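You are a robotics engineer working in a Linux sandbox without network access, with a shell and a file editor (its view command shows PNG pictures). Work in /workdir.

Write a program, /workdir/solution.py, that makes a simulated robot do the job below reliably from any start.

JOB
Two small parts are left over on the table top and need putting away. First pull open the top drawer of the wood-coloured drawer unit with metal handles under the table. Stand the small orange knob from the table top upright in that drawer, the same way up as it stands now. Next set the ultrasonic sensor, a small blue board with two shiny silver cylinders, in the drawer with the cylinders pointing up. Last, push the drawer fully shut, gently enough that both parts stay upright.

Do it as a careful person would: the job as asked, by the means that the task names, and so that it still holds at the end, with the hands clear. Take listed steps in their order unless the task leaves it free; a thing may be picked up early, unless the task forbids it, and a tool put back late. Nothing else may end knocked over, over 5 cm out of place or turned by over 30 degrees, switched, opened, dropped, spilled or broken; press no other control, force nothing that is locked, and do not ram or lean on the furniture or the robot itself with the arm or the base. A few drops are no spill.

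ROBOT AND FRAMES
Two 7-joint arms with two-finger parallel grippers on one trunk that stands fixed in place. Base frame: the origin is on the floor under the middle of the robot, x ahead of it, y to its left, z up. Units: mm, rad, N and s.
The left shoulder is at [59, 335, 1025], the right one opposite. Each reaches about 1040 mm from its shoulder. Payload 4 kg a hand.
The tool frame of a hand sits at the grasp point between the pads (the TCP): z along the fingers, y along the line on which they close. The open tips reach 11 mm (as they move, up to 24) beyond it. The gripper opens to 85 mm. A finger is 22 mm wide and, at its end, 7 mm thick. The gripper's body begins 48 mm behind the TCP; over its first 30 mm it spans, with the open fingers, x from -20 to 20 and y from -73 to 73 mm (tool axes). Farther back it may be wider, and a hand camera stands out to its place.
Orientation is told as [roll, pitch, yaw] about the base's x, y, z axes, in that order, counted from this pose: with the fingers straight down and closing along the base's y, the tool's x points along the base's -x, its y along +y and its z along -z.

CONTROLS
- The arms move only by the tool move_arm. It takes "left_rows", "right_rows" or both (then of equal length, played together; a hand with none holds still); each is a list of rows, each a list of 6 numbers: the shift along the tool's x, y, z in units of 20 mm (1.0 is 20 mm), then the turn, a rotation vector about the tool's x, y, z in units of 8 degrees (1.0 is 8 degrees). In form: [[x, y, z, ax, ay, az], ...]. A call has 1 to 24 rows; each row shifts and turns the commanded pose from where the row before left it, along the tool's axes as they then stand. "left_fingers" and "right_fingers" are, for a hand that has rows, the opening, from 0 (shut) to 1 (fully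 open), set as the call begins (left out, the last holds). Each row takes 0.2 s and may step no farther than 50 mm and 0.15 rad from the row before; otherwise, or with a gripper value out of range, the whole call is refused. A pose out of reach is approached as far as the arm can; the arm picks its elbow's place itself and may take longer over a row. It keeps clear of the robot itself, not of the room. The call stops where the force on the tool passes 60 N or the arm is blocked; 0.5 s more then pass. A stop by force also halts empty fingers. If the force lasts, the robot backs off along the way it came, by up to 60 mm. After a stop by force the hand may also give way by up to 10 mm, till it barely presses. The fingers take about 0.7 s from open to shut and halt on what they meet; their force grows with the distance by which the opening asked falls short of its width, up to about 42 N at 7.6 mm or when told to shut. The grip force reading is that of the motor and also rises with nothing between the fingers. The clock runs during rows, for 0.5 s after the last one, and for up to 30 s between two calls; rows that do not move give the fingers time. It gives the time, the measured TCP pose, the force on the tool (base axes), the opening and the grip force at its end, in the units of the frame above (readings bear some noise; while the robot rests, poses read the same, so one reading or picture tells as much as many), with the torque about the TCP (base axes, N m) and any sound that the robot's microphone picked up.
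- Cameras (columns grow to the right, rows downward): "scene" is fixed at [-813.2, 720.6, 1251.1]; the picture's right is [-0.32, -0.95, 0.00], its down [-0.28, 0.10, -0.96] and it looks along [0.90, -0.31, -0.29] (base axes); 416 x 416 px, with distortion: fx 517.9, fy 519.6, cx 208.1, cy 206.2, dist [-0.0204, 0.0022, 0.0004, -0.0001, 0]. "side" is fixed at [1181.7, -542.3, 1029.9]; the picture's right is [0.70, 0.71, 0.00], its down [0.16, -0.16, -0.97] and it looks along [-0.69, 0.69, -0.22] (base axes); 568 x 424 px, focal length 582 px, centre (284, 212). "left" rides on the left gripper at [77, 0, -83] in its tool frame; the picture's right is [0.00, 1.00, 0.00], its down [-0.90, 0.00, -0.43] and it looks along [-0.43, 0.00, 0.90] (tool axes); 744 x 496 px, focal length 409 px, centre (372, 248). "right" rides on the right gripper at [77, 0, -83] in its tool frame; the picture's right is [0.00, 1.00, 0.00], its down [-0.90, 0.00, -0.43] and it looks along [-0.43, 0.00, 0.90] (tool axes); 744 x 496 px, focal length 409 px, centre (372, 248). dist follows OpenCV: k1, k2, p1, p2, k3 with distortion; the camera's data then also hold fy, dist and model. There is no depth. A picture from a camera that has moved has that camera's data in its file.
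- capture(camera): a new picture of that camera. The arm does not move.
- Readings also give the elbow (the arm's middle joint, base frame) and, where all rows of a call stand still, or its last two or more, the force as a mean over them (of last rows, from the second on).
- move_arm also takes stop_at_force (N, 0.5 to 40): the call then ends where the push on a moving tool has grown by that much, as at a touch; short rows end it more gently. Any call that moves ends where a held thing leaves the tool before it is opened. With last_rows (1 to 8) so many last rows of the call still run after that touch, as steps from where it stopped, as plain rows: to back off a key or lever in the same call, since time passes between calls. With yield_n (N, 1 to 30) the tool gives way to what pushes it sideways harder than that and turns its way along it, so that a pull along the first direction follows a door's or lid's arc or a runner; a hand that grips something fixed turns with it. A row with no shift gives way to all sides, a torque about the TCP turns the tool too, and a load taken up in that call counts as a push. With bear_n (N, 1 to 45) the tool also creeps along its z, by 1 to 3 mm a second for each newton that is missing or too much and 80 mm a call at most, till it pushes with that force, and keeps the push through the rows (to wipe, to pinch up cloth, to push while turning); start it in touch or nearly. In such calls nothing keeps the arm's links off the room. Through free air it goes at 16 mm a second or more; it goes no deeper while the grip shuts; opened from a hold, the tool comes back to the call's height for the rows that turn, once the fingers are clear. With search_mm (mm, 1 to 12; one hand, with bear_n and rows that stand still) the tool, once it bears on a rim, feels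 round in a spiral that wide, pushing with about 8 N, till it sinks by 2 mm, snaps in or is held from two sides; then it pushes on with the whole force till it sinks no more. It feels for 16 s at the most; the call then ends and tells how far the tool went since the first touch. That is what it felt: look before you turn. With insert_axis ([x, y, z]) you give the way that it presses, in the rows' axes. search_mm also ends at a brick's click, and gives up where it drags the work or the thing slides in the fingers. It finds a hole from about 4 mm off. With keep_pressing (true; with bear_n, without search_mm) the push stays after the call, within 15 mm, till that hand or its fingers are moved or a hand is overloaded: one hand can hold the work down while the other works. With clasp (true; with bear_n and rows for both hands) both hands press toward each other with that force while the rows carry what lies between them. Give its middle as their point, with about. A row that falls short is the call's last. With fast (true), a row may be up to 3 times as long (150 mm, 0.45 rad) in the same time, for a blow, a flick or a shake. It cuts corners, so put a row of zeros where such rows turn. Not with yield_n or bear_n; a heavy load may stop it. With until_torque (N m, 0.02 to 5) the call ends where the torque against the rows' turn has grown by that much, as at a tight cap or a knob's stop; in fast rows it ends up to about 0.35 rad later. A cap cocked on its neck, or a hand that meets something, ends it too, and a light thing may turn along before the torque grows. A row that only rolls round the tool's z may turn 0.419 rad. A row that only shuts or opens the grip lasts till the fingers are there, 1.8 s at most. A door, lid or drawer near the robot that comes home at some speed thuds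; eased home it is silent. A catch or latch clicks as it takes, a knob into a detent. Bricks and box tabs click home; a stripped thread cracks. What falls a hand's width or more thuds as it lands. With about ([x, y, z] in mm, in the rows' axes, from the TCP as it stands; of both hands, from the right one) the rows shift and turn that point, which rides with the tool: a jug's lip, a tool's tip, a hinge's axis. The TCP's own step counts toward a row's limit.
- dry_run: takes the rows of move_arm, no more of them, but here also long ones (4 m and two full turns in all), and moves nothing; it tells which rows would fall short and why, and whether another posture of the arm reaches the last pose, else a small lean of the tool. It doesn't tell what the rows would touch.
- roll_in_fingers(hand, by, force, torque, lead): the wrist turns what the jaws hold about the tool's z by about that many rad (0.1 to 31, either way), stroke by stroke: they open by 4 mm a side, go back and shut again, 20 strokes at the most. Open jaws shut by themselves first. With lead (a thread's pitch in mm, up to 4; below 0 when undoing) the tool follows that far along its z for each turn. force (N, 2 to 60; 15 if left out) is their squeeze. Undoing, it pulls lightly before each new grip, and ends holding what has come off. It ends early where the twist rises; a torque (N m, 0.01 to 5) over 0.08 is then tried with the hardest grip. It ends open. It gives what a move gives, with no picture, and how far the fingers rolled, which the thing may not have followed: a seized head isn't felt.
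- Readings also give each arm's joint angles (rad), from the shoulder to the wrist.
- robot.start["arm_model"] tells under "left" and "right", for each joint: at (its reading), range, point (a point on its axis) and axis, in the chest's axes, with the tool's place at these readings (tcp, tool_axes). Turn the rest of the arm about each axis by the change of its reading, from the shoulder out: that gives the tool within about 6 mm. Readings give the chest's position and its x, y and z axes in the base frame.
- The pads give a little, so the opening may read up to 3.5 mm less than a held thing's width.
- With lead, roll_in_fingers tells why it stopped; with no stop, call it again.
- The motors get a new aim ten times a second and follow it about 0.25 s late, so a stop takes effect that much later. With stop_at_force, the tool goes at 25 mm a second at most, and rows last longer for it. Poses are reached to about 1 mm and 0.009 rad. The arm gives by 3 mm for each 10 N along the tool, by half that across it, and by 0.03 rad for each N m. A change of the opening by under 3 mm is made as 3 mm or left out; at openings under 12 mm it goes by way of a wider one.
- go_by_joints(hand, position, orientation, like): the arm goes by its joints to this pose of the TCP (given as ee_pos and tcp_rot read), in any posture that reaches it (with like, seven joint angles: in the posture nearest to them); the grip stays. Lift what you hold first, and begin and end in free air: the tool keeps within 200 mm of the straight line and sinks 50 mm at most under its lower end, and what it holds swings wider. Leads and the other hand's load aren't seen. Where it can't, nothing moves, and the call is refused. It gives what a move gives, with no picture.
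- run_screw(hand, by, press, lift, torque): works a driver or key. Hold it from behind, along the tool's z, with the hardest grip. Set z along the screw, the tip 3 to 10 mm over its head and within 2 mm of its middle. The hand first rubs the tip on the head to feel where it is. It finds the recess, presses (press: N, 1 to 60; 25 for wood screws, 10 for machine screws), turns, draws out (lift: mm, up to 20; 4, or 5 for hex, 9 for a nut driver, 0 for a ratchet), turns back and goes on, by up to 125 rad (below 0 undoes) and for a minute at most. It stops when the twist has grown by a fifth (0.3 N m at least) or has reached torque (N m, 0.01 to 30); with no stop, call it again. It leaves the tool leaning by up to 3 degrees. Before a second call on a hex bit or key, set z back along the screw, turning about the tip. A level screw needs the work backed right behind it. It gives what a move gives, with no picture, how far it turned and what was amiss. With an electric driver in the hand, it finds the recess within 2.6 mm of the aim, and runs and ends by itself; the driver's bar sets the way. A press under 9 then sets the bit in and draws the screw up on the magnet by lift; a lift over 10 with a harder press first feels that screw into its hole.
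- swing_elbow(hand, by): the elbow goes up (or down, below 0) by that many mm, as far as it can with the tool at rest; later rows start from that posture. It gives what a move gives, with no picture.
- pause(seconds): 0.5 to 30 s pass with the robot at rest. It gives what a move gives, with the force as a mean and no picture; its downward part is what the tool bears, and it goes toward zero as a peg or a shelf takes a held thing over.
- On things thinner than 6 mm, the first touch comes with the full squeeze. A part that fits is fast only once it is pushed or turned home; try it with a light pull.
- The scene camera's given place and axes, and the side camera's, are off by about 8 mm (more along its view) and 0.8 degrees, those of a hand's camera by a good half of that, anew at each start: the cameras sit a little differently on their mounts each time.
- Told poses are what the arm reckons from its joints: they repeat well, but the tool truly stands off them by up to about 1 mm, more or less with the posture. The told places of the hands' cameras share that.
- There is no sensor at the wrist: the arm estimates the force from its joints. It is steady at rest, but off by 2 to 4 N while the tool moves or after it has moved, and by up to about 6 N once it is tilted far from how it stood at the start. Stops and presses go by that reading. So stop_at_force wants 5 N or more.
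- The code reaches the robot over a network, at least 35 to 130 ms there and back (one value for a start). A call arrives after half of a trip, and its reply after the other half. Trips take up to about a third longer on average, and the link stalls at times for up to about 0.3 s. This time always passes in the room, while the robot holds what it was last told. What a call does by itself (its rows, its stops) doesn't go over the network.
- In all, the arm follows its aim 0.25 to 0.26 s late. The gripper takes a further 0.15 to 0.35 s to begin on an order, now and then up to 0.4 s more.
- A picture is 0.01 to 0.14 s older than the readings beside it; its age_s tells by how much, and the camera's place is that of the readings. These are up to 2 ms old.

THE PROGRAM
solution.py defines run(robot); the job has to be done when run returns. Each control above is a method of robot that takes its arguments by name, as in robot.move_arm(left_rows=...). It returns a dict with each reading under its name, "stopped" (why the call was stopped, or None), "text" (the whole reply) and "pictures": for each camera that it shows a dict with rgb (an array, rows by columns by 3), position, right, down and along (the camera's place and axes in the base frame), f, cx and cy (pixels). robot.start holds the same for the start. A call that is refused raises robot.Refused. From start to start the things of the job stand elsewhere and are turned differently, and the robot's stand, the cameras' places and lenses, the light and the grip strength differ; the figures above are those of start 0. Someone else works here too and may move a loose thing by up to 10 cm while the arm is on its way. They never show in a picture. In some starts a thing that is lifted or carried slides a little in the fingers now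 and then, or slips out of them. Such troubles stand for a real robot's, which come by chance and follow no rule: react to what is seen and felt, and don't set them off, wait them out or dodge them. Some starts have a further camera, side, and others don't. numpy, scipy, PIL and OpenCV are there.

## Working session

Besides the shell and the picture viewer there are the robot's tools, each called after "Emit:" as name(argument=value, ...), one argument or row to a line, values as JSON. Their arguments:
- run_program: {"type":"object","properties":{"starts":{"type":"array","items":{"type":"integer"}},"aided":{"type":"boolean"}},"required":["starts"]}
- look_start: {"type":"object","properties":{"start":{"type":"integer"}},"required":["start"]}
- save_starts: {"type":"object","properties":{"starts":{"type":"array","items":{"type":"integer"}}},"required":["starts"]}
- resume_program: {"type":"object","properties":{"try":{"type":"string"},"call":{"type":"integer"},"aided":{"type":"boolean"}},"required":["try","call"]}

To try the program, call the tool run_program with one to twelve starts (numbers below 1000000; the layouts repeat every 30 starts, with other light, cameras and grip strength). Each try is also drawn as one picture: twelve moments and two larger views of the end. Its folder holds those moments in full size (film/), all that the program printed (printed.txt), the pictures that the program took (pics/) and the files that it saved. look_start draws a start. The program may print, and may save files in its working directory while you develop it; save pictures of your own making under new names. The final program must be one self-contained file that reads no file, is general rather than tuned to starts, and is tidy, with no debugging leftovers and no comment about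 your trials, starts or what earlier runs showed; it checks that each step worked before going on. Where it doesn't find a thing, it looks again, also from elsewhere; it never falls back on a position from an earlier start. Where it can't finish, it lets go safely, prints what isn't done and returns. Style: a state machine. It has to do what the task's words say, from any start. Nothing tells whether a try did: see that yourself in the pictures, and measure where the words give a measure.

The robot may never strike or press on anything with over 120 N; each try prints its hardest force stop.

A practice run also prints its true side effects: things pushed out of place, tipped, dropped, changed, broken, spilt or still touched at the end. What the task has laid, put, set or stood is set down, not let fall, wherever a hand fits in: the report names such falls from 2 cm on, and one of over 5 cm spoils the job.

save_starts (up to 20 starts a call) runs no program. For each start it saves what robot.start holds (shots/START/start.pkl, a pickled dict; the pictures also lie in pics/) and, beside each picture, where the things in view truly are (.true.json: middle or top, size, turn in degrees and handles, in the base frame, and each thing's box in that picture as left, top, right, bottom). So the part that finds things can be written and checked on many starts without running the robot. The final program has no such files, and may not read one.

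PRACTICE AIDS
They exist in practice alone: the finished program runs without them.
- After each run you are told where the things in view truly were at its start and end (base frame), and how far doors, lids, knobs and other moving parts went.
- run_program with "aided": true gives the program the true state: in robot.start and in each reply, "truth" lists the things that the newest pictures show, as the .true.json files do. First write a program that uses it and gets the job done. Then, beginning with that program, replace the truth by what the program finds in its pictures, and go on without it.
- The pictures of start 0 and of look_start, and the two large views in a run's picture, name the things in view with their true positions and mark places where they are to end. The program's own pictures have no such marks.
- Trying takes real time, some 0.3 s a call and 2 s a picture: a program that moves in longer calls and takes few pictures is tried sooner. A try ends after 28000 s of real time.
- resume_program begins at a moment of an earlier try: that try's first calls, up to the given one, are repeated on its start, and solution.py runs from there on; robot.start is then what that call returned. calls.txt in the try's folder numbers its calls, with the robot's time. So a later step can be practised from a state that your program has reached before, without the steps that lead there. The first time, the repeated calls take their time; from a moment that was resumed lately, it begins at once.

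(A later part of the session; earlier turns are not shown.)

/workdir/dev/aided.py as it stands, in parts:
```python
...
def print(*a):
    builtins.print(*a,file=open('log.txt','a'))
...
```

```bash
cd /workdir && cat dev/aided.py
```

```text
import json,builtins
def print(*a):
    builtins.print(*a,file=open('log.txt','a'))
def thing(o,name):
    r=[x for x in o['truth'] if x['name']==name]
    return r[0] if r else None
class Spy:
    def __init__(s,r):
        s.r=r; s.start=r.start; s.Refused=r.Refused; s.last=r.start; s.n=0
    def __getattr__(s,n):
        def f(**k):
            o=getattr(s.r,n)(**k); s.last=o; s.n+=1
            if n in('move_arm','go_by_joints'):
                h=k.get('hand') or ('left' if 'left_rows' in k else 'right')
                print('  ',s.n,n[:2],h[0],o['time_s'],o[h+'_ee_pos'],'F',o[h+'_force'],'op',o[h+'_opening'],o[h+'_grip_force'],'q',np.round(o[h+'_joint angles'],2).tolist(),'dq',round(float(np.abs(np.array(k['like'])-o[h+'_joint angles']).max()),2) if 'like' in k else '',(o['stopped'] or '')[:150],{a:b for a,b in o.items() if 'sound' in a or 'hear' in a} or '')
            return o
        return f
def run(robot):
    import pickle
    robot=Spy(robot); room=Room(); A=Arms(robot,room); rad=np.radians; cnt=[0]
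    def cap(h,tag):
        o=robot.capture(camera=h); p=dict(o['pictures'][h]); 
        pickle.dump(dict(pic=p,hand=h,tag=tag,truth=o['truth'],pos=A.position(h),axes=A.axes(h),op=A.opening(h)),open(f'c{cnt[0]:02d}_{tag}.pkl','wb')); cnt[0]+=1
        return o
    d=thing(robot.start,'top pedestal drawer') or dict(handles=[[712.,-120,516]],axis=[-1,0,0])
    H=np.array(d['handles'][0]); n=-unit(np.array(d['axis'],float)); az=azimuth_of(n)
    T=room.table=Table(760.,n,H@n-97)
    other=lambda h:HANDS[1-HANDS.index(h)]
    hh=min(HANDS,key=lambda h:np.linalg.norm(A.model[h].shoulder-H+n*300))
    hands=[]
    for h in (other(hh),hh):
        S=A.model[h].shoulder
        if -T.depth(S)>800: continue
        hands.append(h)
        A.park(other(h))
        aim=T.point(100,0.6*S@T.left+0.4*(np.array([450,0,0])@T.left if abs(az)<.1 else S@T.left))
        a=azimuth_of(aim-S)
        for i,(da,lean,roll,dist) in enumerate(((0,55,0,400),(0,20,80,320),(0,20,-80,320))):
            A.view(h,aim,a+da,rad(lean),rad(roll),dist); cap(h,f'cal{i}')
    h=hh; A.park(other(h))
    L=lambda u,v,z:H+T.axes@[u,v,z]
    A.view(h,H,az,rad(60),0,350); cap(h,'ha')
    D=room.drawer=Drawer(T,H)
    A.view(h,H,az,rad(75),0,240); cap(h,'hb')
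    st=plan_stroke(A,D,hands); h=hh=st.hand; print('pull',st.hand,round(st.roll),st.skew,st.length)
    A.park(other(h)); A.grip(h,40); sp=st.poses()
    A.travel(h,*sp[0],then=sp[1:]); cap(h,'hc')
    A.slide(h,*st.pose(0),step=8,stop_at_force=12); A.grip(h,0)
    A.slide(h,*st.pose(100),step=10); A.slide(h,*st.pose(st.length),step=12)
    D.pulled=(H-A.position(h))@n
    A.grip(h,28); A.slide(h,*st.pose(D.pulled,65)); cap(h,'hd')
    used=[]
    for name in('spare knob','ultrasonic sensor'):
      for attempt in range(3):
        t=thing(robot.last,name) or thing(robot.start,name); P=np.array(t['centre'],float); P[2]=t['foot_top_z'][0]
        print('PICK',t)
        if t['tilt']>20 or P[2]<700: print('TIPPED or fallen'); break
        best=None
        for h in HANDS:
            S=A.model[h].shoulder; ra=azimuth_of(P-S)
            opts=[(ra,44,0)] if 'knob' in name else [(rad(t['yaw'])+k*np.pi/2,65 if k%2==0 else 50,k%2) for k in range(4)]
            for a,op,k in opts:
                for lean in range(25,56,5):
                    R=tool_axes(a,rad(lean)); p=P+UP*25-heading(a)*10
                    q,c=A.posture(h,[(p-R[:,2]*80,R),(p,R)]); c+=lean/20+30*max(0,A.model[h].stretch(p,R)-.95)
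                    if best is None or c<best[0]: best=(c,h,a,rad(lean),op,k)
        c,h,a,lean,op,k=best; print('plan',round(c,1),h,np.degrees([a,lean]).round(),k)
        if not np.isfinite(c): print('NOPLAN'); break
        A.park(other(h)); R=tool_axes(a,lean)
        def at(P,o): return P-heading(a)*11*np.cos(2*lean)-R@[-11,0,tip_reach(o)]
        w=15 if 'knob' in name else (44 if k==0 else 18)
        A.travel(h,at(P,w)-R[:,2]*90,R,then=[(at(P,w),R)]); A.grip(h,op); o=cap(h,'hover_'+name[-4:])
        t2=thing(o,name)
        if np.linalg.norm(np.array(t2['centre'])-t['centre'])>3: print('MOVED',t2); continue
        A.slide(h,at(P,w)+UP*25,R); o=cap(h,'near_'+name[-4:]); t2=thing(o,name)
        if np.linalg.norm(np.array(t2['centre'])-t['centre'])>3: print('MOVED late',t2); A.slide(h,at(P,w)-R[:,2]*90); continue
        A.slide(h,at(P,w)+UP*6,R); A.slide(h,at(P,w)-UP*12,step=2,stop_at_force=6)
        A.slide(h,A.position(h)+UP*((6 if 'knob' in name and int(robot.start['left_ee_pos'][0]*10)%2 else 3)+(tip_reach(w)-tip_reach(op))*np.cos(lean))); z0=A.position(h)[2]
        print('gap',z0-at(P,w)[2])
        A.grip(h,0); r=A.slide(h,A.position(h)+UP*35,step=10); o=cap(h,'held_'+name[-4:]); print('HELD',A.opening(h),thing(o,name))
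        if A.opening(h)<5: print('LOST at lift'); A.slide(h,A.position(h)-R[:,2]*60); cap(h,'lost'); continue
        best=None; S=A.model[h].shoulder
        for u in range(120,260,15):
          for v in range(-100,101,25):
            Q=D.point(u,v)
            if any(np.linalg.norm(Q-x)<85 for x in used): continue
            for da in range(-60,61,20):
                b=azimuth_of(Q-S)+rad(da); Rb=tool_axes(b,lean); p=Q+UP*(z0-760)
                ps=p-np.outer([0,40,80,130],Rb[:,2]); gap=room.clearance(ps[:,None]+HAND_BALLS[:,:3]@Rb.T,HAND_BALLS[:,3]).min()
                if gap<5: continue
                c=max(0,35-gap)*.1+max(0,T.depth(Q)+30)*.01+abs(abs(v)-50)*.003
                if best and c>best[0]: continue
                c+=A.posture(h,[(ps[-1],Rb),(p,Rb)])[1]
                if best is None or c<best[0]: best=(c,Q,p,Rb,gap,u,v,da)
        c,Q,p,Rb,gap,u,v,da=best; print('place',round(c,1),round(gap),u,v,da)
        r=A.travel(h,p-Rb[:,2]*130,Rb,then=[(p,Rb)],carrying=True)
        o=cap(h,'over_'+name[-4:]); print('OVER',A.opening(h),thing(o,name))
        if A.opening(h)<5 or r: print('LOST on way'); A.grip(h,44); cap(h,'lost'); continue
        r=A.slide(h,p-Rb[:,2]*20,Rb,step=15); r=r or A.slide(h,p+UP*8); r=r or A.slide(h,p-UP*10,step=2,stop_at_force=6)
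        print('down',A.position(h)[2]-p[2])
        A.grip(h,A.opening(h)+18); A.slide(h,A.position(h)-Rb[:,2]*130,step=15); o=cap(h,'put_'+name[-4:]); print('PUT',thing(o,name))
        used.append(Q); break
    h=hh; A.park(other(h)); A.grip(h,30)
    A.travel(h,*sp[-1],then=sp[-2::-1]); cap(h,'he')
    A.slide(h,*st.pose(D.pulled),step=8,stop_at_force=12); A.grip(h,0)
    A.slide(h,*st.pose(100),step=8); A.slide(h,*st.pose(15),step=6); A.slide(h,*st.pose(-8),step=1.5,stop_at_force=14)
    print('shut at',(A.position(h)-H)@n); D.pulled=0
    A.grip(h,40); A.slide(h,*st.pose(0,90)); cap(h,'hf')
```

```bash
cd /workdir && for d in runs/008_*; do echo "== $d"; grep -E "^(pull|plan|HELD|OVER|PUT|MOVED|LOST|gap|down|place|TIPPED|shut)" $d/log.txt | sed -E "s/\{'name': '([a-z ]+)', /{/; s/'size'.*'tilt'/tilt/; s/, 'box.*//" | cut -c1-170; done; ls runs/008_start1; cat runs/008_start1/log.txt | grep PICK | head -2
```

```text
== runs/008_start1
pull right -2 -0.3 340
plan 1.2 right [19. 25.] 0
gap 2.6963701841656302
HELD 19.7 {'centre': [841.0, -63.0, 803.0], tilt: 0, 'foot_top_z': [795.0, 810.0]}
place 0.0 37 180 -50 40
OVER 19.7 {'centre': [520.0, -305.0, 615.0], tilt: 0, 'foot_top_z': [608.0, 623.0]}
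down 18.399999999999977
PUT {'centre': [539.0, -260.0, 498.0], tilt: 0, 'foot_top_z': [490.0, 505.0]}
plan 1.2 right [-9. 25.] 1
MOVED late {'centre': [715.0, -119.0, 768.0], tilt: 0, 'foot_top_z': [760.0, 776.0]}
plan 1.2 left [-4. 25.] 1
gap 2.2740164215435925
HELD 19.7 {'centre': [717.0, -122.0, 802.0], tilt: 0, 'foot_top_z': [794.0, 811.0]}
place 0.0 37 180 50 0
OVER 19.7 {'centre': [518.0, -140.0, 616.0], tilt: 0, 'foot_top_z': [607.0, 624.0]}
down 0.6000000000000227
PUT {'centre': [556.0, -179.0, 498.0], tilt: 0, 'foot_top_z': [490.0, 507.0]}
shut at 1.7999999999999545
== runs/008_start11
pull right 2 0 340
plan 1.2 left [-15.  25.] 0
gap 6.19637018416563
HELD 20.1 {'centre': [808.0, 136.0, 802.0], tilt: 0, 'foot_top_z': [795.0, 810.0]}
place 0.0 36 180 50 0
OVER 20.1 {'centre': [567.0, -137.0, 615.0], tilt: 1, 'foot_top_z': [607.0, 623.0]}
down 0.39999999999997726
PUT {'centre': [608.0, -175.0, 498.0], tilt: 0, 'foot_top_z': [490.0, 505.0]}
plan 2.0 left [333.  40.] 1
gap 2.3688951404207046
HELD 15.6 {'centre': [887.0, -39.0, 802.0], tilt: 3, 'foot_top_z': [793.0, 811.0]}
place 0.0 35 195 -50 0
OVER 15.6 {'centre': [570.0, -212.0, 595.0], tilt: 4, 'foot_top_z': [586.0, 605.0]}
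down 3.0
PUT {'centre': [628.0, -274.0, 498.0], tilt: 0, 'foot_top_z': [490.0, 507.0]}
shut at 2.1000000000000227
== runs/008_start14
pull right 2 0 340
plan 1.2 right [13. 25.] 0
gap 5.796370184165653
HELD 19.6 {'centre': [752.0, -170.0, 803.0], tilt: 1, 'foot_top_z': [795.0, 810.0]}
place 0.0 36 180 -50 40
OVER 0.0 {'centre': [729.0, -181.0, 767.0], tilt: 0, 'foot_top_z': [760.0, 775.0]}
LOST on way
plan 1.2 right [13. 25.] 0
gap 5.796370184165653
HELD 19.6 {'centre': [729.0, -181.0, 803.0], tilt: 1, 'foot_top_z': [795.0, 810.0]}
place 0.0 36 180 -50 40
OVER 19.6 {'centre': [572.0, -257.0, 614.0], tilt: 1, 'foot_top_z': [606.0, 622.0]}
down 1.8999999999999773
PUT {'centre': [607.0, -213.0, 498.0], tilt: 0, 'foot_top_z': [490.0, 505.0]}
plan 1.9 right [357.  35.] 1
gap 2.436544716127173
HELD 20.0 {'centre': [898.0, -72.0, 804.0], tilt: 0, 'foot_top_z': [796.0, 812.0]}
place 0.0 35 180 50 40
OVER 15.6 {'centre': [567.0, -174.0, 602.0], tilt: 6, 'foot_top_z': [592.0, 611.0]}
down 4.199999999999932
PUT {'centre': [602.0, -108.0, 498.0], tilt: 0, 'foot_top_z': [490.0, 507.0]}
shut at 2.1000000000000227
== runs/008_start2
pull right 2 0 340
plan 1.2 left [-40.  25.] 0
gap 2.3963701841656757
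HELD 19.6 {'centre': [691.0, -191.0, 803.0], tilt: 0, 'foot_top_z': [795.0, 810.0]}
place 0.0 37 180 50 0
OVER 19.6 {'centre': [566.0, -138.0, 615.0], tilt: 0, 'foot_top_z': [607.0, 623.0]}
down 0.8999999999999773
PUT {'centre': [606.0, -176.0, 498.0], tilt: 0, 'foot_top_z': [490.0, 505.0]}
plan 1.8 right [388.  35.] 1
gap 0.5365447161270822
HELD 20.4 {'centre': [872.0, -10.0, 803.0], tilt: 0, 'foot_top_z': [795.0, 811.0]}
place 0.0 36 210 -50 -40
OVER 20.4 {'centre': [580.0, -231.0, 603.0], tilt: 1, 'foot_top_z': [595.0, 612.0]}
down 1.400000000000091
PUT {'centre': [642.0, -272.0, 498.0], tilt: 0, 'foot_top_z': [490.0, 507.0]}
shut at 1.5
== runs/008_start21
pull right 2 0 340
plan 1.2 left [-19.  25.] 0
gap 4.896370184165676
HELD 19.9 {'centre': [811.0, 75.0, 803.0], tilt: 1, 'foot_top_z': [795.0, 810.0]}
place 0.0 35 165 -50 -40
OVER 19.9 {'centre': [574.0, 26.0, 615.0], tilt: 0, 'foot_top_z': [607.0, 622.0]}
down 0.8999999999999773
PUT {'centre': [590.0, -26.0, 498.0], tilt: 0, 'foot_top_z': [490.0, 505.0]}
plan 2.0 right [24. 40.] 1
gap 2.8688951404207046
HELD 19.2 {'centre': [892.0, 8.0, 804.0], tilt: 2, 'foot_top_z': [796.0, 813.0]}
place 0.0 42 195 50 20
OVER 19.2 {'centre': [580.0, 17.0, 598.0], tilt: 2, 'foot_top_z': [589.0, 606.0]}
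down 0.2999999999999545
PUT {'centre': [626.0, 86.0, 498.0], tilt: 0, 'foot_top_z': [490.0, 507.0]}
shut at 2.2000000000000455
== runs/008_start29
pull left 2 0 340
plan 1.3 left [46. 25.] 0
gap 3.296370184165653
HELD 20.0 {'centre': [507.0, 789.0, 802.0], tilt: 0, 'foot_top_z': [795.0, 810.0]}
place 0.0 37 180 50 0
OVER 20.0 {'centre': [496.0, 371.0, 615.0], tilt: 0, 'foot_top_z': [608.0, 623.0]}
down 0.39999999999997726
PUT {'centre': [552.0, 377.0, 498.0], tilt: 0, 'foot_top_z': [490.0, 505.0]}
plan 1.2 left [298.  25.] 0
gap 2.7977276506783255
HELD 42.1 {'centre': [732.0, 477.0, 802.0], tilt: 1, 'foot_top_z': [794.0, 811.0]}
place 0.0 38 180 -50 0
OVER 42.1 {'centre': [567.0, 307.0, 615.0], tilt: 1, 'foot_top_z': [606.0, 623.0]}
down 1.5
PUT {'centre': [623.0, 305.0, 498.0], tilt: 0, 'foot_top_z': [490.0, 507.0]}
shut at 2.1213203435596024
== runs/008_start3
pull right 2 0 340
plan 1.2 left [-24.  25.] 0
gap 5.996370184165585
HELD 19.7 {'centre': [744.0, 29.0, 803.0], tilt: 1, 'foot_top_z': [796.0, 811.0]}
place 0.0 36 180 -50 0
OVER 19.7 {'centre': [570.0, -185.0, 615.0], tilt: 0, 'foot_top_z': [607.0, 623.0]}
down 0.20000000000004547
PUT {'centre': [608.0, -226.0, 498.0], tilt: 0, 'foot_top_z': [490.0, 505.0]}
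plan 1.2 right [314.  25.] 0
gap 2.1977276506784165
HELD 42.0 {'centre': [702.0, -212.0, 802.0], tilt: 2, 'foot_top_z': [793.0, 811.0]}
place 0.0 36 180 50 20
OVER 42.0 {'centre': [567.0, -151.0, 615.0], tilt: 2, 'foot_top_z': [607.0, 624.0]}
down 1.599999999999909
PUT {'centre': [608.0, -114.0, 498.0], tilt: 0, 'foot_top_z': [490.0, 507.0]}
shut at 0.6000000000000227
== runs/008_start4
pull left -2 0 340
plan 1.2 left [-9. 25.] 0
gap 3.5963701841656075
HELD 20.2 {'centre': [647.0, 232.0, 802.0], tilt: 0, 'foot_top_z': [795.0, 810.0]}
place 0.0 35 180 -50 0
OVER 20.2 {'centre': [520.0, -136.0, 615.0], tilt: 0, 'foot_top_z': [607.0, 623.0]}
down 0.20000000000004547
PUT {'centre': [559.0, -176.0, 498.0], tilt: 0, 'foot_top_z': [490.0, 505.0]}
plan 1.2 left [-28.  25.] 0
gap 2.997727650678371
HELD 44.3 {'centre': [801.0, 37.0, 803.0], tilt: 1, 'foot_top_z': [795.0, 811.0]}
place 0.0 35 180 50 0
OVER 18.7 {'centre': [658.0, -132.0, 768.0], tilt: 0, 'foot_top_z': [760.0, 776.0]}
LOST on way
plan 1.2 left [-16.  25.] 0
gap 2.497727650678371
HELD 43.6 {'centre': [658.0, -131.0, 803.0], tilt: 1, 'foot_top_z': [794.0, 812.0]}
place 0.1 34 180 50 0
OVER 42.1 {'centre': [515.0, -38.0, 613.0], tilt: 1, 'foot_top_z': [604.0, 621.0]}
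down 3.6000000000000227
PUT {'centre': [557.0, -73.0, 498.0], tilt: 0, 'foot_top_z': [490.0, 507.0]}
shut at 2.5
== runs/008_start6
pull right 2 0 340
plan 1.2 right [16. 25.] 0
gap 5.796370184165653
HELD 19.9 {'centre': [860.0, -102.0, 803.0], tilt: 1, 'foot_top_z': [795.0, 811.0]}
place 0.0 36 180 -50 40
== runs/008_start7
== runs/008_start8
pull right -2 -0.3 340
plan 1.2 left [-19.  25.] 0
gap 1.5963701841656075
HELD 19.5 {'centre': [742.0, 90.0, 803.0], tilt: 0, 'foot_top_z': [795.0, 811.0]}
place 0.0 37 180 -50 0
OVER 19.5 {'centre': [521.0, -233.0, 611.0], tilt: 0, 'foot_top_z': [604.0, 619.0]}
down 5.5
PUT {'centre': [555.0, -276.0, 498.0], tilt: 0, 'foot_top_z': [490.0, 505.0]}
plan 1.2 left [-71.  25.] 0
gap 1.8977276506783483
HELD 44.6 {'centre': [660.0, 5.0, 804.0], tilt: 1, 'foot_top_z': [795.0, 812.0]}
place 0.0 38 180 50 0
OVER 41.9 {'centre': [518.0, -135.0, 615.0], tilt: 5, 'foot_top_z': [605.0, 625.0]}
down 2.7000000000000455
PUT {'centre': [556.0, -175.0, 498.0], tilt: 0, 'foot_top_z': [490.0, 507.0]}
shut at 2.5
== runs/008_start9
pull right 2 0 340
plan 1.2 right [ 9. 25.] 0
gap 3.796370184165653
HELD 19.6 {'centre': [693.0, -226.0, 803.0], tilt: 0, 'foot_top_z': [795.0, 810.0]}
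place 0.0 37 180 -50 40
OVER 19.6 {'centre': [572.0, -257.0, 616.0], tilt: 0, 'foot_top_z': [608.0, 623.0]}
down 0.1999999999999318
PUT {'centre': [606.0, -214.0, 498.0], tilt: 0, 'foot_top_z': [490.0, 505.0]}
plan 1.2 right [22. 25.] 0
MOVED late {'centre': [847.0, -64.0, 768.0], tilt: 0, 'foot_top_z': [760.0, 776.0]}
plan 1.2 right [30. 25.] 0
gap 3.7977276506783255
HELD 43.5 {'centre': [847.0, -63.0, 804.0], tilt: 1, 'foot_top_z': [795.0, 812.0]}
place 0.0 37 180 50 20
OVER 43.5 {'centre': [564.0, -151.0, 616.0], tilt: 1, 'foot_top_z': [607.0, 625.0]}
down 4.100000000000023
PUT {'centre': [606.0, -116.0, 498.0], tilt: 0, 'foot_top_z': [490.0, 507.0]}
shut at 3.1000000000000227
c00_cal0.pkl
c01_cal1.pkl
c02_cal2.pkl
c03_cal0.pkl
c04_cal1.pkl
c05_cal2.pkl
c06_ha.pkl
c07_hb.pkl
c08_hc.pkl
c09_hd.pkl
c10_hover_knob.pkl
c11_near_knob.pkl
c12_held_knob.pkl
c13_over_knob.pkl
c14_put_knob.pkl
c15_hover_nsor.pkl
c16_near_nsor.pkl
c17_hover_nsor.pkl
c18_near_nsor.pkl
c19_held_nsor.pkl
c20_over_nsor.pkl
c21_put_nsor.pkl
c22_he.pkl
c23_hf.pkl
calls.txt
film
film.png
log.txt
pics
printed.txt
solution.py
PICK {'name': 'spare knob', 'centre': [841.0, -63.0, 767.0], 'size': [20.0, 20.0, 15.0], 'yaw': 163.0, 'tilt': 0, 'foot_top_z': [760.0, 775.0]}
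PICK {'name': 'ultrasonic sensor', 'centre': [760.0, -144.0, 768.0], 'size': [28.0, 45.0, 16.0], 'yaw': -99.0, 'tilt': 0, 'foot_top_z': [760.0, 776.0]}
```

```bash
cd /workdir && echo S1; grep -n -A14 -m1 "^HELD" runs/008_start1/log.txt | cut -c1-330; echo S14; grep -n -A7 -m1 "^HELD" runs/008_start14/log.txt | cut -c1-330; echo S4; grep -n -B4 -A3 -m1 "^LOST" runs/008_start4/log.txt | cut -c1-400; echo S6; tail -5 runs/008_start6/log.txt | cut -c1-300; tail -3 runs/008_start6/calls.txt | cut -c1-400; echo S7; cat runs/008_start7/log.txt | cut -c1-300; cat runs/008_start7/calls.txt | cut -c1-400
```

```text
S1
33:HELD 19.7 {'name': 'spare knob', 'centre': [841.0, -63.0, 803.0], 'size': [20.0, 20.0, 15.0], 'yaw': 163.0, 'tilt': 0, 'foot_top_z': [795.0, 810.0]}
34-place 0.0 37 180 -50 40
35-   42 go r 113.5 [504.1, -337.1, 853.1] F [1.3, 1.0, -1.4] op 19.7 28.2 q [0.07, 0.43, -0.07, 2.19, 1.03, 0.28, 0.16] dq 0.04  
36-   43 go r 116.2 [515.0, -309.9, 637.2] F [1.2, 1.6, -0.5] op 19.7 27.9 q [-0.2, 1.06, 0.02, 2.07, 1.06, -0.44, -0.04] dq 0.02  
37-OVER 19.7 {'name': 'spare knob', 'centre': [520.0, -305.0, 615.0], 'size': [20.0, 20.0, 15.0], 'yaw': -169.0, 'tilt': 0, 'foot_top_z': [608.0, 623.0]}
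38-   45 mo r 118.7 [545.6, -276.6, 537.9] F [0.2, 1.6, -0.8] op 0.0 22.3 q [-0.09, 1.31, 0.03, 1.86, 0.91, -0.48, 0.01] dq  stopped in row 8 (right hand): the held thing left the tool; the commanded pose is now the measured one 
39-down 18.399999999999977
40-   46 mo r 120.5 [545.7, -276.6, 537.9] F [0.2, 1.6, -0.8] op 18.0 0.0 q [-0.09, 1.31, 0.03, 1.86, 0.91, -0.48, 0.01] dq   
41-   47 mo r 122.8 [507.4, -316.6, 655.5] F [0.4, -0.4, -3.9] op 18.0 0.1 q [-0.24, 1.01, -0.02, 2.1, 1.11, -0.4, -0.06] dq   
42-PUT {'name': 'spare knob', 'centre': [539.0, -260.0, 498.0], 'size': [20.0, 20.0, 15.0], 'yaw': -165.0, 'tilt': 0, 'foot_top_z': [490.0, 505.0]}
43-PICK {'name': 'ultrasonic sensor', 'centre': [760.0, -144.0, 768.0], 'size': [28.0, 45.0, 16.0], 'yaw': -99.0, 'tilt': 0, 'foot_top_z': [760.0, 776.0]}
44-plan 1.2 right [-9. 25.] 1
45-   49 go r 127.1 [514.6, -486.4, 833.5] F [0.3, 0.4, -2.8] op 18.0 0.1 q [0.07, 0.58, 0.23, 2.01, 0.71, 0.4, -0.27] dq 0.01  
46-   50 go r 129.5 [714.9, -136.2, 868.5] F [0.6, -1.0, -2.6] op 18.0 0.0 q [0.4, 0.8, 0.02, 1.34, 0.34, 0.65, -0.78] dq 0.02  
47-   51 mo r 131.5 [715.7, -136.9, 867.8] F [0.4, -0.6, -1.4] op 49.9 0.0 q [0.39, 0.8, 0.02, 1.34, 0.34, 0.65, -0.78] dq   
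S14
33:HELD 19.6 {'name': 'spare knob', 'centre': [752.0, -170.0, 803.0], 'size': [20.0, 20.0, 15.0], 'yaw': -57.0, 'tilt': 1, 'foot_top_z': [795.0, 810.0]}
34-place 0.0 36 180 -50 40
35-   42 go r 105.9 [705.1, -171.7, 827.4] F [1.1, -3.0, -1.0] op 0.0 20.1 q [0.15, 0.8, -0.13, 1.53, 0.2, 0.36, -0.03] dq 0.67 stopped (right hand): the held thing left the tool; the commanded pose is now the measured one 
36-OVER 0.0 {'name': 'spare knob', 'centre': [729.0, -181.0, 767.0], 'size': [20.0, 20.0, 15.0], 'yaw': -49.0, 'tilt': 0, 'foot_top_z': [760.0, 775.0]}
37-LOST on way
38-   44 mo r 107.9 [705.1, -171.8, 827.3] F [0.8, -3.6, -1.2] op 44.4 0.1 q [0.15, 0.8, -0.13, 1.53, 0.2, 0.36, -0.03] dq   
39-PICK {'name': 'spare knob', 'centre': [729.0, -181.0, 767.0], 'size': [20.0, 20.0, 15.0], 'yaw': -49.0, 'tilt': 0, 'foot_top_z': [760.0, 775.0]}
40-plan 1.2 right [13. 25.] 0
S4
60-HELD 44.3 {'name': 'ultrasonic sensor', 'centre': [801.0, 37.0, 803.0], 'size': [28.0, 45.0, 16.0], 'yaw': -28.0, 'tilt': 1, 'foot_top_z': [795.0, 811.0]}
61-place 0.0 35 180 50 0
62-   66 go l 157.1 [587.3, -175.8, 858.7] F [-2.8, -0.7, 1.7] op 18.7 1.3 q [0.7, 0.87, -0.06, 1.26, -0.04, 0.53, 0.05] dq 0.1 stopped (left hand): the held thing left the tool; the commanded pose is now the measured one 
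63-OVER 18.7 {'name': 'ultrasonic sensor', 'centre': [658.0, -132.0, 768.0], 'size': [28.0, 45.0, 16.0], 'yaw': -16.0, 'tilt': 0, 'foot_top_z': [760.0, 776.0]}
64:LOST on way
65-   68 mo l 159.3 [591.7, -170.9, 857.9] F [-0.7, 0.5, 0.8] op 44.3 0.1 q [0.7, 0.87, -0.05, 1.25, -0.04, 0.55, 0.05] dq   
66-PICK {'name': 'ultrasonic sensor', 'centre': [658.0, -132.0, 768.0], 'size': [28.0, 45.0, 16.0], 'yaw': -16.0, 'tilt': 0, 'foot_top_z': [760.0, 776.0]}
67-plan 1.2 left [-16.  25.] 0
S6
gap 5.796370184165653
   39 mo r 104.4 [852.5, -104.2, 792.3] F [0.3, 0.6, 0.9] op 19.9 36.6 q [0.27, 1.22, -0.01, 0.68, 0.0, 0.81, 0.01] dq   
   40 mo r 105.9 [852.3, -104.5, 827.7] F [0.4, -0.9, -0.8] op 19.9 36.6 q [0.27, 1.18, -0.01, 0.65, 0.0, 0.88, 0.01] dq   
HELD 19.9 {'name': 'spare knob', 'centre': [860.0, -102.0, 803.0], 'size': [20.0, 20.0, 15.0], 'yaw': 125.0, 'tilt': 1, 'foot_top_z': [795.0, 811.0]}
place 0.0 36 180 -50 40
39 104.4 s move_arm
40 105.9 s move_arm
41 106.0 s capture
S7
   1 go r 7.8 [366.5, -587.6, 1044.3] F [-0.4, 0.4, -1.1] op 85.0 0.1 q [-0.63, 0.09, 0.08, 1.79, -0.01, 1.06, 0.01] dq 0.08  
1 7.8 s go_by_joints
```

```bash
cd /workdir && cat dev/mp.py dev/mock.py && python3 dev/mp.py view/a.jpg 4 0.5 runs/008_start1/c*.pkl
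```

```text
import sys,cv2,numpy as np,pickle
out,cols,sc=sys.argv[1],int(sys.argv[2]),float(sys.argv[3])
ims=[]
for f in sys.argv[4:]:
    im=pickle.load(open(f,'rb'))['pic']['rgb'][:,:,::-1]
    c=cv2.resize(im,None,fx=sc,fy=sc,interpolation=cv2.INTER_AREA if sc<1 else cv2.INTER_CUBIC)
    p=f.split('/'); cv2.putText(c,p[-2].split('_')[-1]+' '+p[-1][:-4],(5,18),0,0.5,(0,255,255),1); ims.append(c)
while len(ims)%cols: ims.append(np.zeros_like(ims[0]))
cv2.imwrite(out,np.vstack([np.hstack(ims[r:r+cols]) for r in range(0,len(ims),cols)]))
import sys,pickle,json,glob,io,contextlib,os,numpy as np,runpy,traceback
from scipy.spatial.transform import Rotation as Ro
M=runpy.run_path('/workdir/solution.py')
def truth(i):
    th={}
    for f in glob.glob(f'/workdir/shots/{i}/pics/*.true.json'):
        for t in json.load(open(f))['things']: th.setdefault(t['name'],t)
    return list(th.values())
class Mock:
    class Refused(Exception): pass
    def __init__(s,i):
        s.start=pickle.load(open(f'/workdir/shots/{i}/start.pkl','rb')); s.start['truth']=truth(i)
        s.st=dict(s.start); s.k={h:M['Kinematics'](s.start,h) for h in('left','right')}; s.ngo=0
    def capture(s,camera): return dict(s.st)
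    def set(s,h,p,R,like):
        Q,c=s.k[h].postures(np.array(p),R); d=np.abs(Q-like).sum(1)+np.where(np.isfinite(c),0,100); q=Q[d.argmin()]
        if d.min()>50: print('MOCK unreachable',np.round(p))
        s.st[h+'_ee_pos']=np.round(p,1).tolist(); s.st[h+'_tcp_rot']=Ro.from_matrix(R@M['FINGERS_DOWN']).as_euler('xyz').tolist(); s.st[h+'_joint angles']=q.tolist()
    def go_by_joints(s,hand,position,orientation,like):
        s.ngo+=1; s.set(hand,position,Ro.from_euler('xyz',orientation).as_matrix()@M['FINGERS_DOWN'],like); return dict(s.st)
    def move_arm(s,**k):
        h='left' if 'left_rows' in k else 'right'
        p=np.array(s.st[h+'_ee_pos']);R=Ro.from_euler('xyz',s.st[h+'_tcp_rot']).as_matrix()@M['FINGERS_DOWN']
        for r in k[h+'_rows']:
            p=p+R@np.array(r[:3])*20;R=R@Ro.from_rotvec(np.radians(8)*np.array(r[3:])).as_matrix()
            if 'stop_at_force' in k and np.linalg.norm(r[:3])<.11: p=p-R@np.array(r[:3])*14
            s.set(h,p,R,s.st[h+'_joint angles'])
        if h+'_fingers' in k: s.st[h+'_opening']=max(12,k[h+'_fingers']*85)
        return dict(s.st)
if __name__=='__main__':
  os.makedirs('/tmp/mock',exist_ok=True); os.chdir('/tmp/mock')
  for i in (map(int,sys.argv[1:]) if sys.argv[1:] else range(30)):
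    m=Mock(i); f=io.StringIO(); err=''
    try:
        with contextlib.redirect_stdout(f): M['run'](m)
    except Exception as e: err=traceback.format_exc().splitlines(); err=[l for l in err if 'in run' in l][-1][-20:]+err[-1]
    print(i,'go',m.ngo,' | '.join(l for l in f.getvalue().splitlines() if l.startswith(('plan','place','pull','MOCK','NOPLAN'))).replace('np.float64','')[:400],err)
```

View /workdir/view/a.jpg

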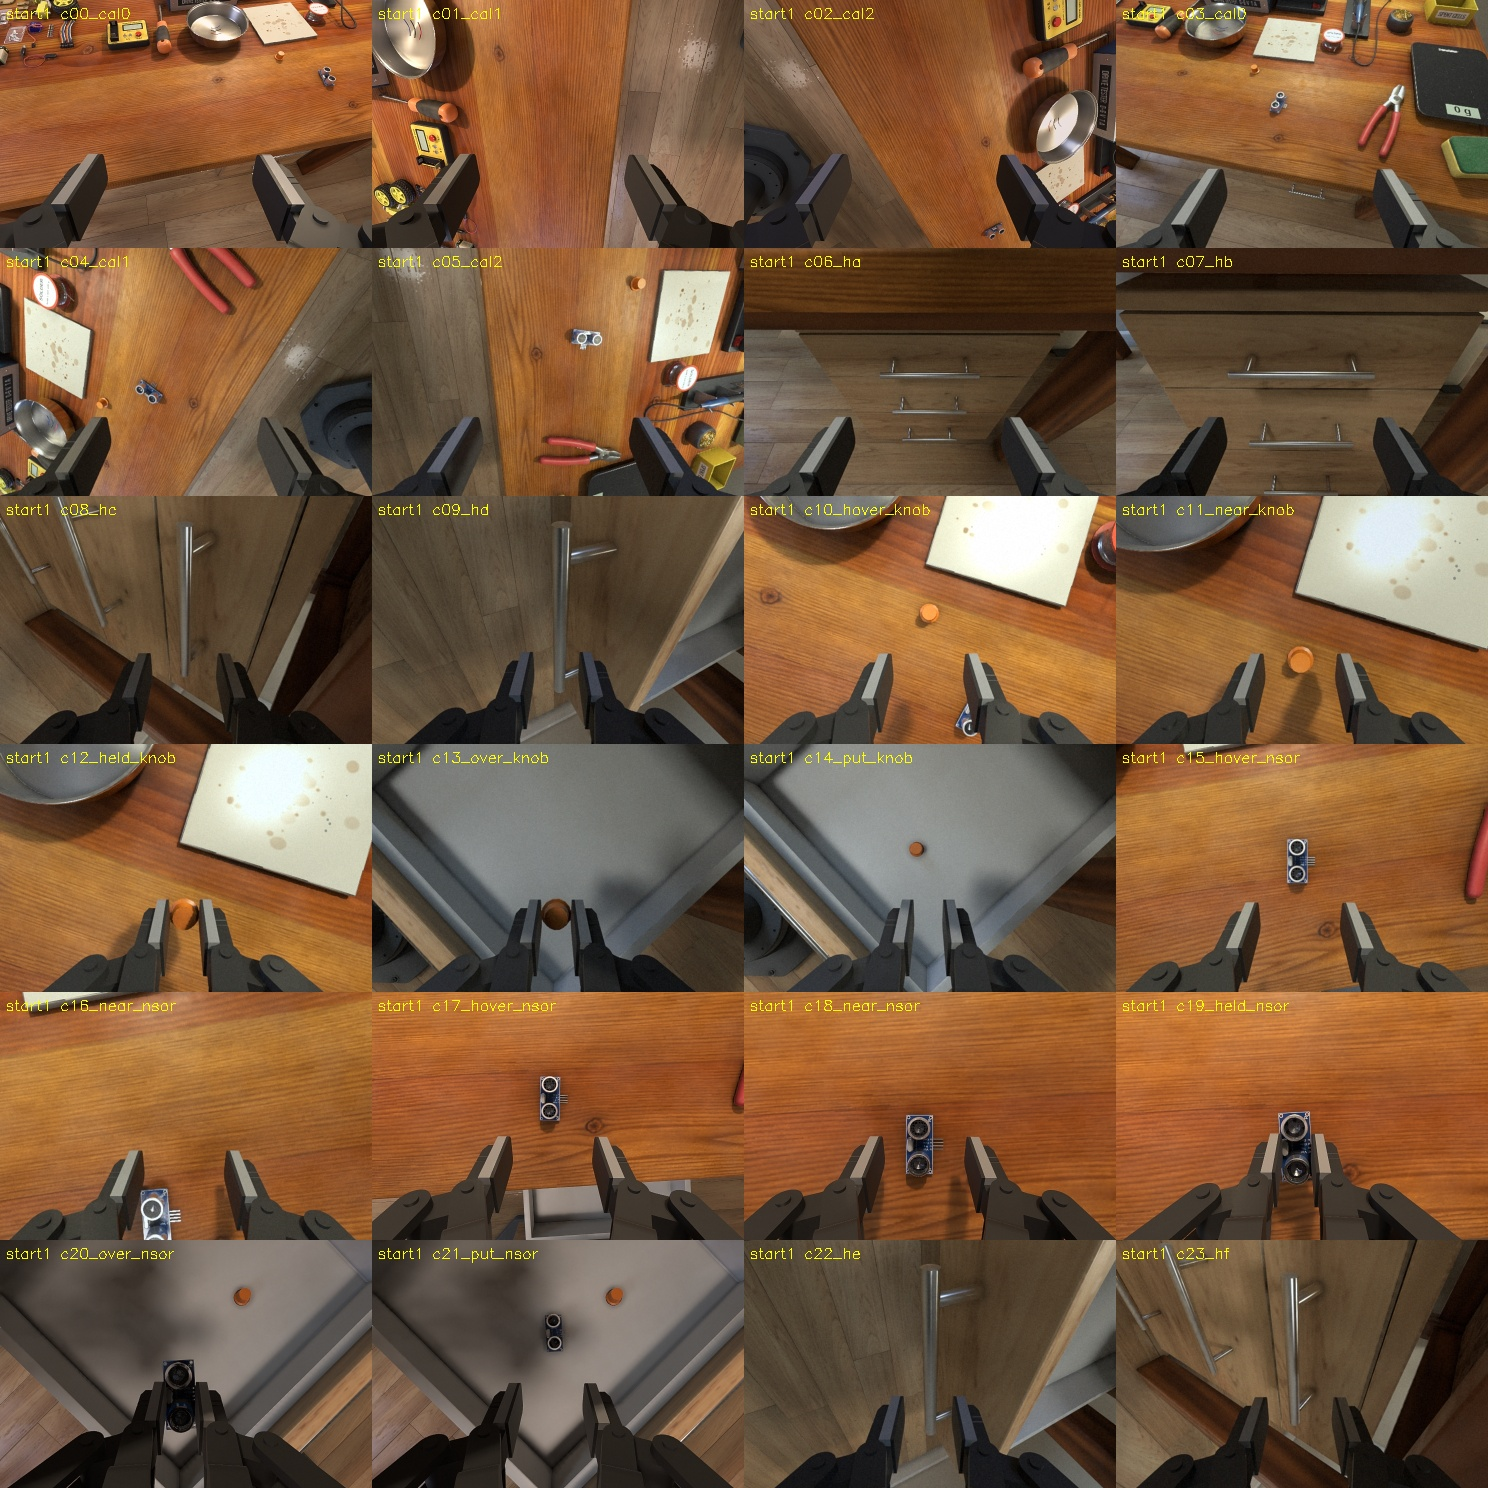

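```bash
cd /workdir && python3 - <<'E'
import pickle,cv2,numpy as np,json,glob
ims=[]
for i in range(30):
    s=pickle.load(open(f'shots/{i}/start.pkl','rb'))
    th={}
    for f in glob.glob(f'shots/{i}/pics/*.true.json'):
        for t in json.load(open(f))['things']: th.setdefault(t['name'],t)
    d=th.get('top pedestal drawer')
    if d:
        H=np.array(d['handles'][0]); n=-np.array(d['axis']); n=n/np.linalg.norm(n); l=np.cross([0,0,1],n)
        f=lambda k:(round(th[k]['centre']@n-H@n+97),round(th[k]['centre']@l)) if k in th else None
        print(i,'edge',round(H@n-97),'hv',round(H@l),f('spare knob'),f('ultrasonic sensor'),np.round(s['left_ee_pos']).astype(int),np.round(s['right_ee_pos']).astype(int),end=' | \n')
    for h in('left','right'):
        c=cv2.resize(s['pictures'][h]['rgb'][:,:,::-1],None,fx=.25,fy=.25,interpolation=cv2.INTER_AREA); cv2.putText(c,f'{i}{h[0]}',(3,14),0,.45,(0,255,255),1); ims.append(c)
while len(ims)%8: ims.append(ims[0]*0)
cv2.imwrite('view/a.jpg',np.vstack([np.hstack(ims[r:r+8]) for r in range(0,len(ims),8)]))
print(s['pictures']['left'].keys())
E
```

```text
0 edge 665 hv -219 (183, 115) (76, 7) [504 574 975] [ 376    8 1000] | 
1 edge 615 hv -220 (226, -63) (145, -144) [459  22 971] [ 527 -351 1015] | 
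2 edge 665 hv -220 (27, -191) (207, -14) [458  45 959] [ 519 -406 1051] | 
3 edge 665 hv -170 (79, 30) (37, -212) [ 525  144 1031] [ 508 -296 1034] | 
5 edge 565 hv -70 (252, 77) (109, -36) [ 506  198 1028] [ 544 -312  958] | 
6 edge 665 hv -170 (195, -103) (196, -212) [ 375   29 1035] [ 533 -330 1010] | 
7 edge 515 hv -520 (200, -286) (29, -391) [ 462  287 1057] [ 444 -118 1040] | 
8 edge 615 hv -220 (127, 90) (45, 5) [530 118 994] [ 585 -467  975] | 
9 edge 665 hv -170 (28, -226) (162, -18) [532 109 954] [ 496 -401 1015] | 
10 edge 715 hv -120 (156, 62) (81, 114) [510 186 989] [ 548 -306  985] | 
11 edge 665 hv -220 (143, 136) (220, -44) [528 129 996] [ 480 -255 1032] | 
12 edge 715 hv -120 (108, -182) (55, 152) [527 135 956] [ 466 -279 1018] | 
13 edge 715 hv -170 (90, -206) (145, -139) [459  32 969] [ 480 -344 1023] | 
14 edge 665 hv -170 (87, -170) (232, -76) [ 458   47 1008] [ 504 -372 1056] | 
15 edge 615 hv -220 (132, -201) (29, -315) [ 376   14 1042] [ 509 -498  975] | 
16 edge 715 hv -170 (119, 127) (171, -209) [533 100 953] [ 480 -254 1006] | 
17 edge 715 hv -170 (170, 182) (146, -224) [536  92 954] [ 513 -330 1010] | 
18 edge 615 hv -220 (193, -151) (42, -148) [ 375   24 1036] [ 486 -421 1062] | 
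19 edge 665 hv -120 (72, -123) (178, -99) [ 453   82 1038] [ 470 -275 1062] | 
20 edge 665 hv -170 (208, 97) (111, -108) [ 517  167 1038] [ 548 -304  976] | 
21 edge 665 hv 30 (146, 75) (225, 12) [ 487  242 1012] [ 444 -119 1051] | 
22 edge 615 hv -170 (247, -21) (86, -108) [ 374   40 1056] [ 541 -316  986] | 
23 edge 665 hv -120 (179, 156) (106, 115) [ 494  224 1060] [ 495 -224  985] | 
24 edge 665 hv -170 (108, 210) (134, 15) [ 517  167 1016] [ 510 -270 1011] | 
25 edge 665 hv -170 (104, -21) (155, -201) [537  84 962] [ 479 -404 1045] | 
26 edge 665 hv -220 (37, -109) (191, -246) [536  89 965] [ 450 -437 1045] | 
27 edge 665 hv -170 (185, 154) (199, -174) [ 521  154 1030] [ 454 -299 1040] | 
28 edge 715 hv -170 (31, 180) (126, 87) [ 505  202 1004] [ 544 -311  972] | 
29 edge 715 hv -170 (202, 199) (141, -180) [ 451  602 1040] [ 370   67 1024] | 
dict_keys(['position', 'right', 'down', 'along', 'f', 'cx', 'cy', 'age_s', 'rgb'])
```

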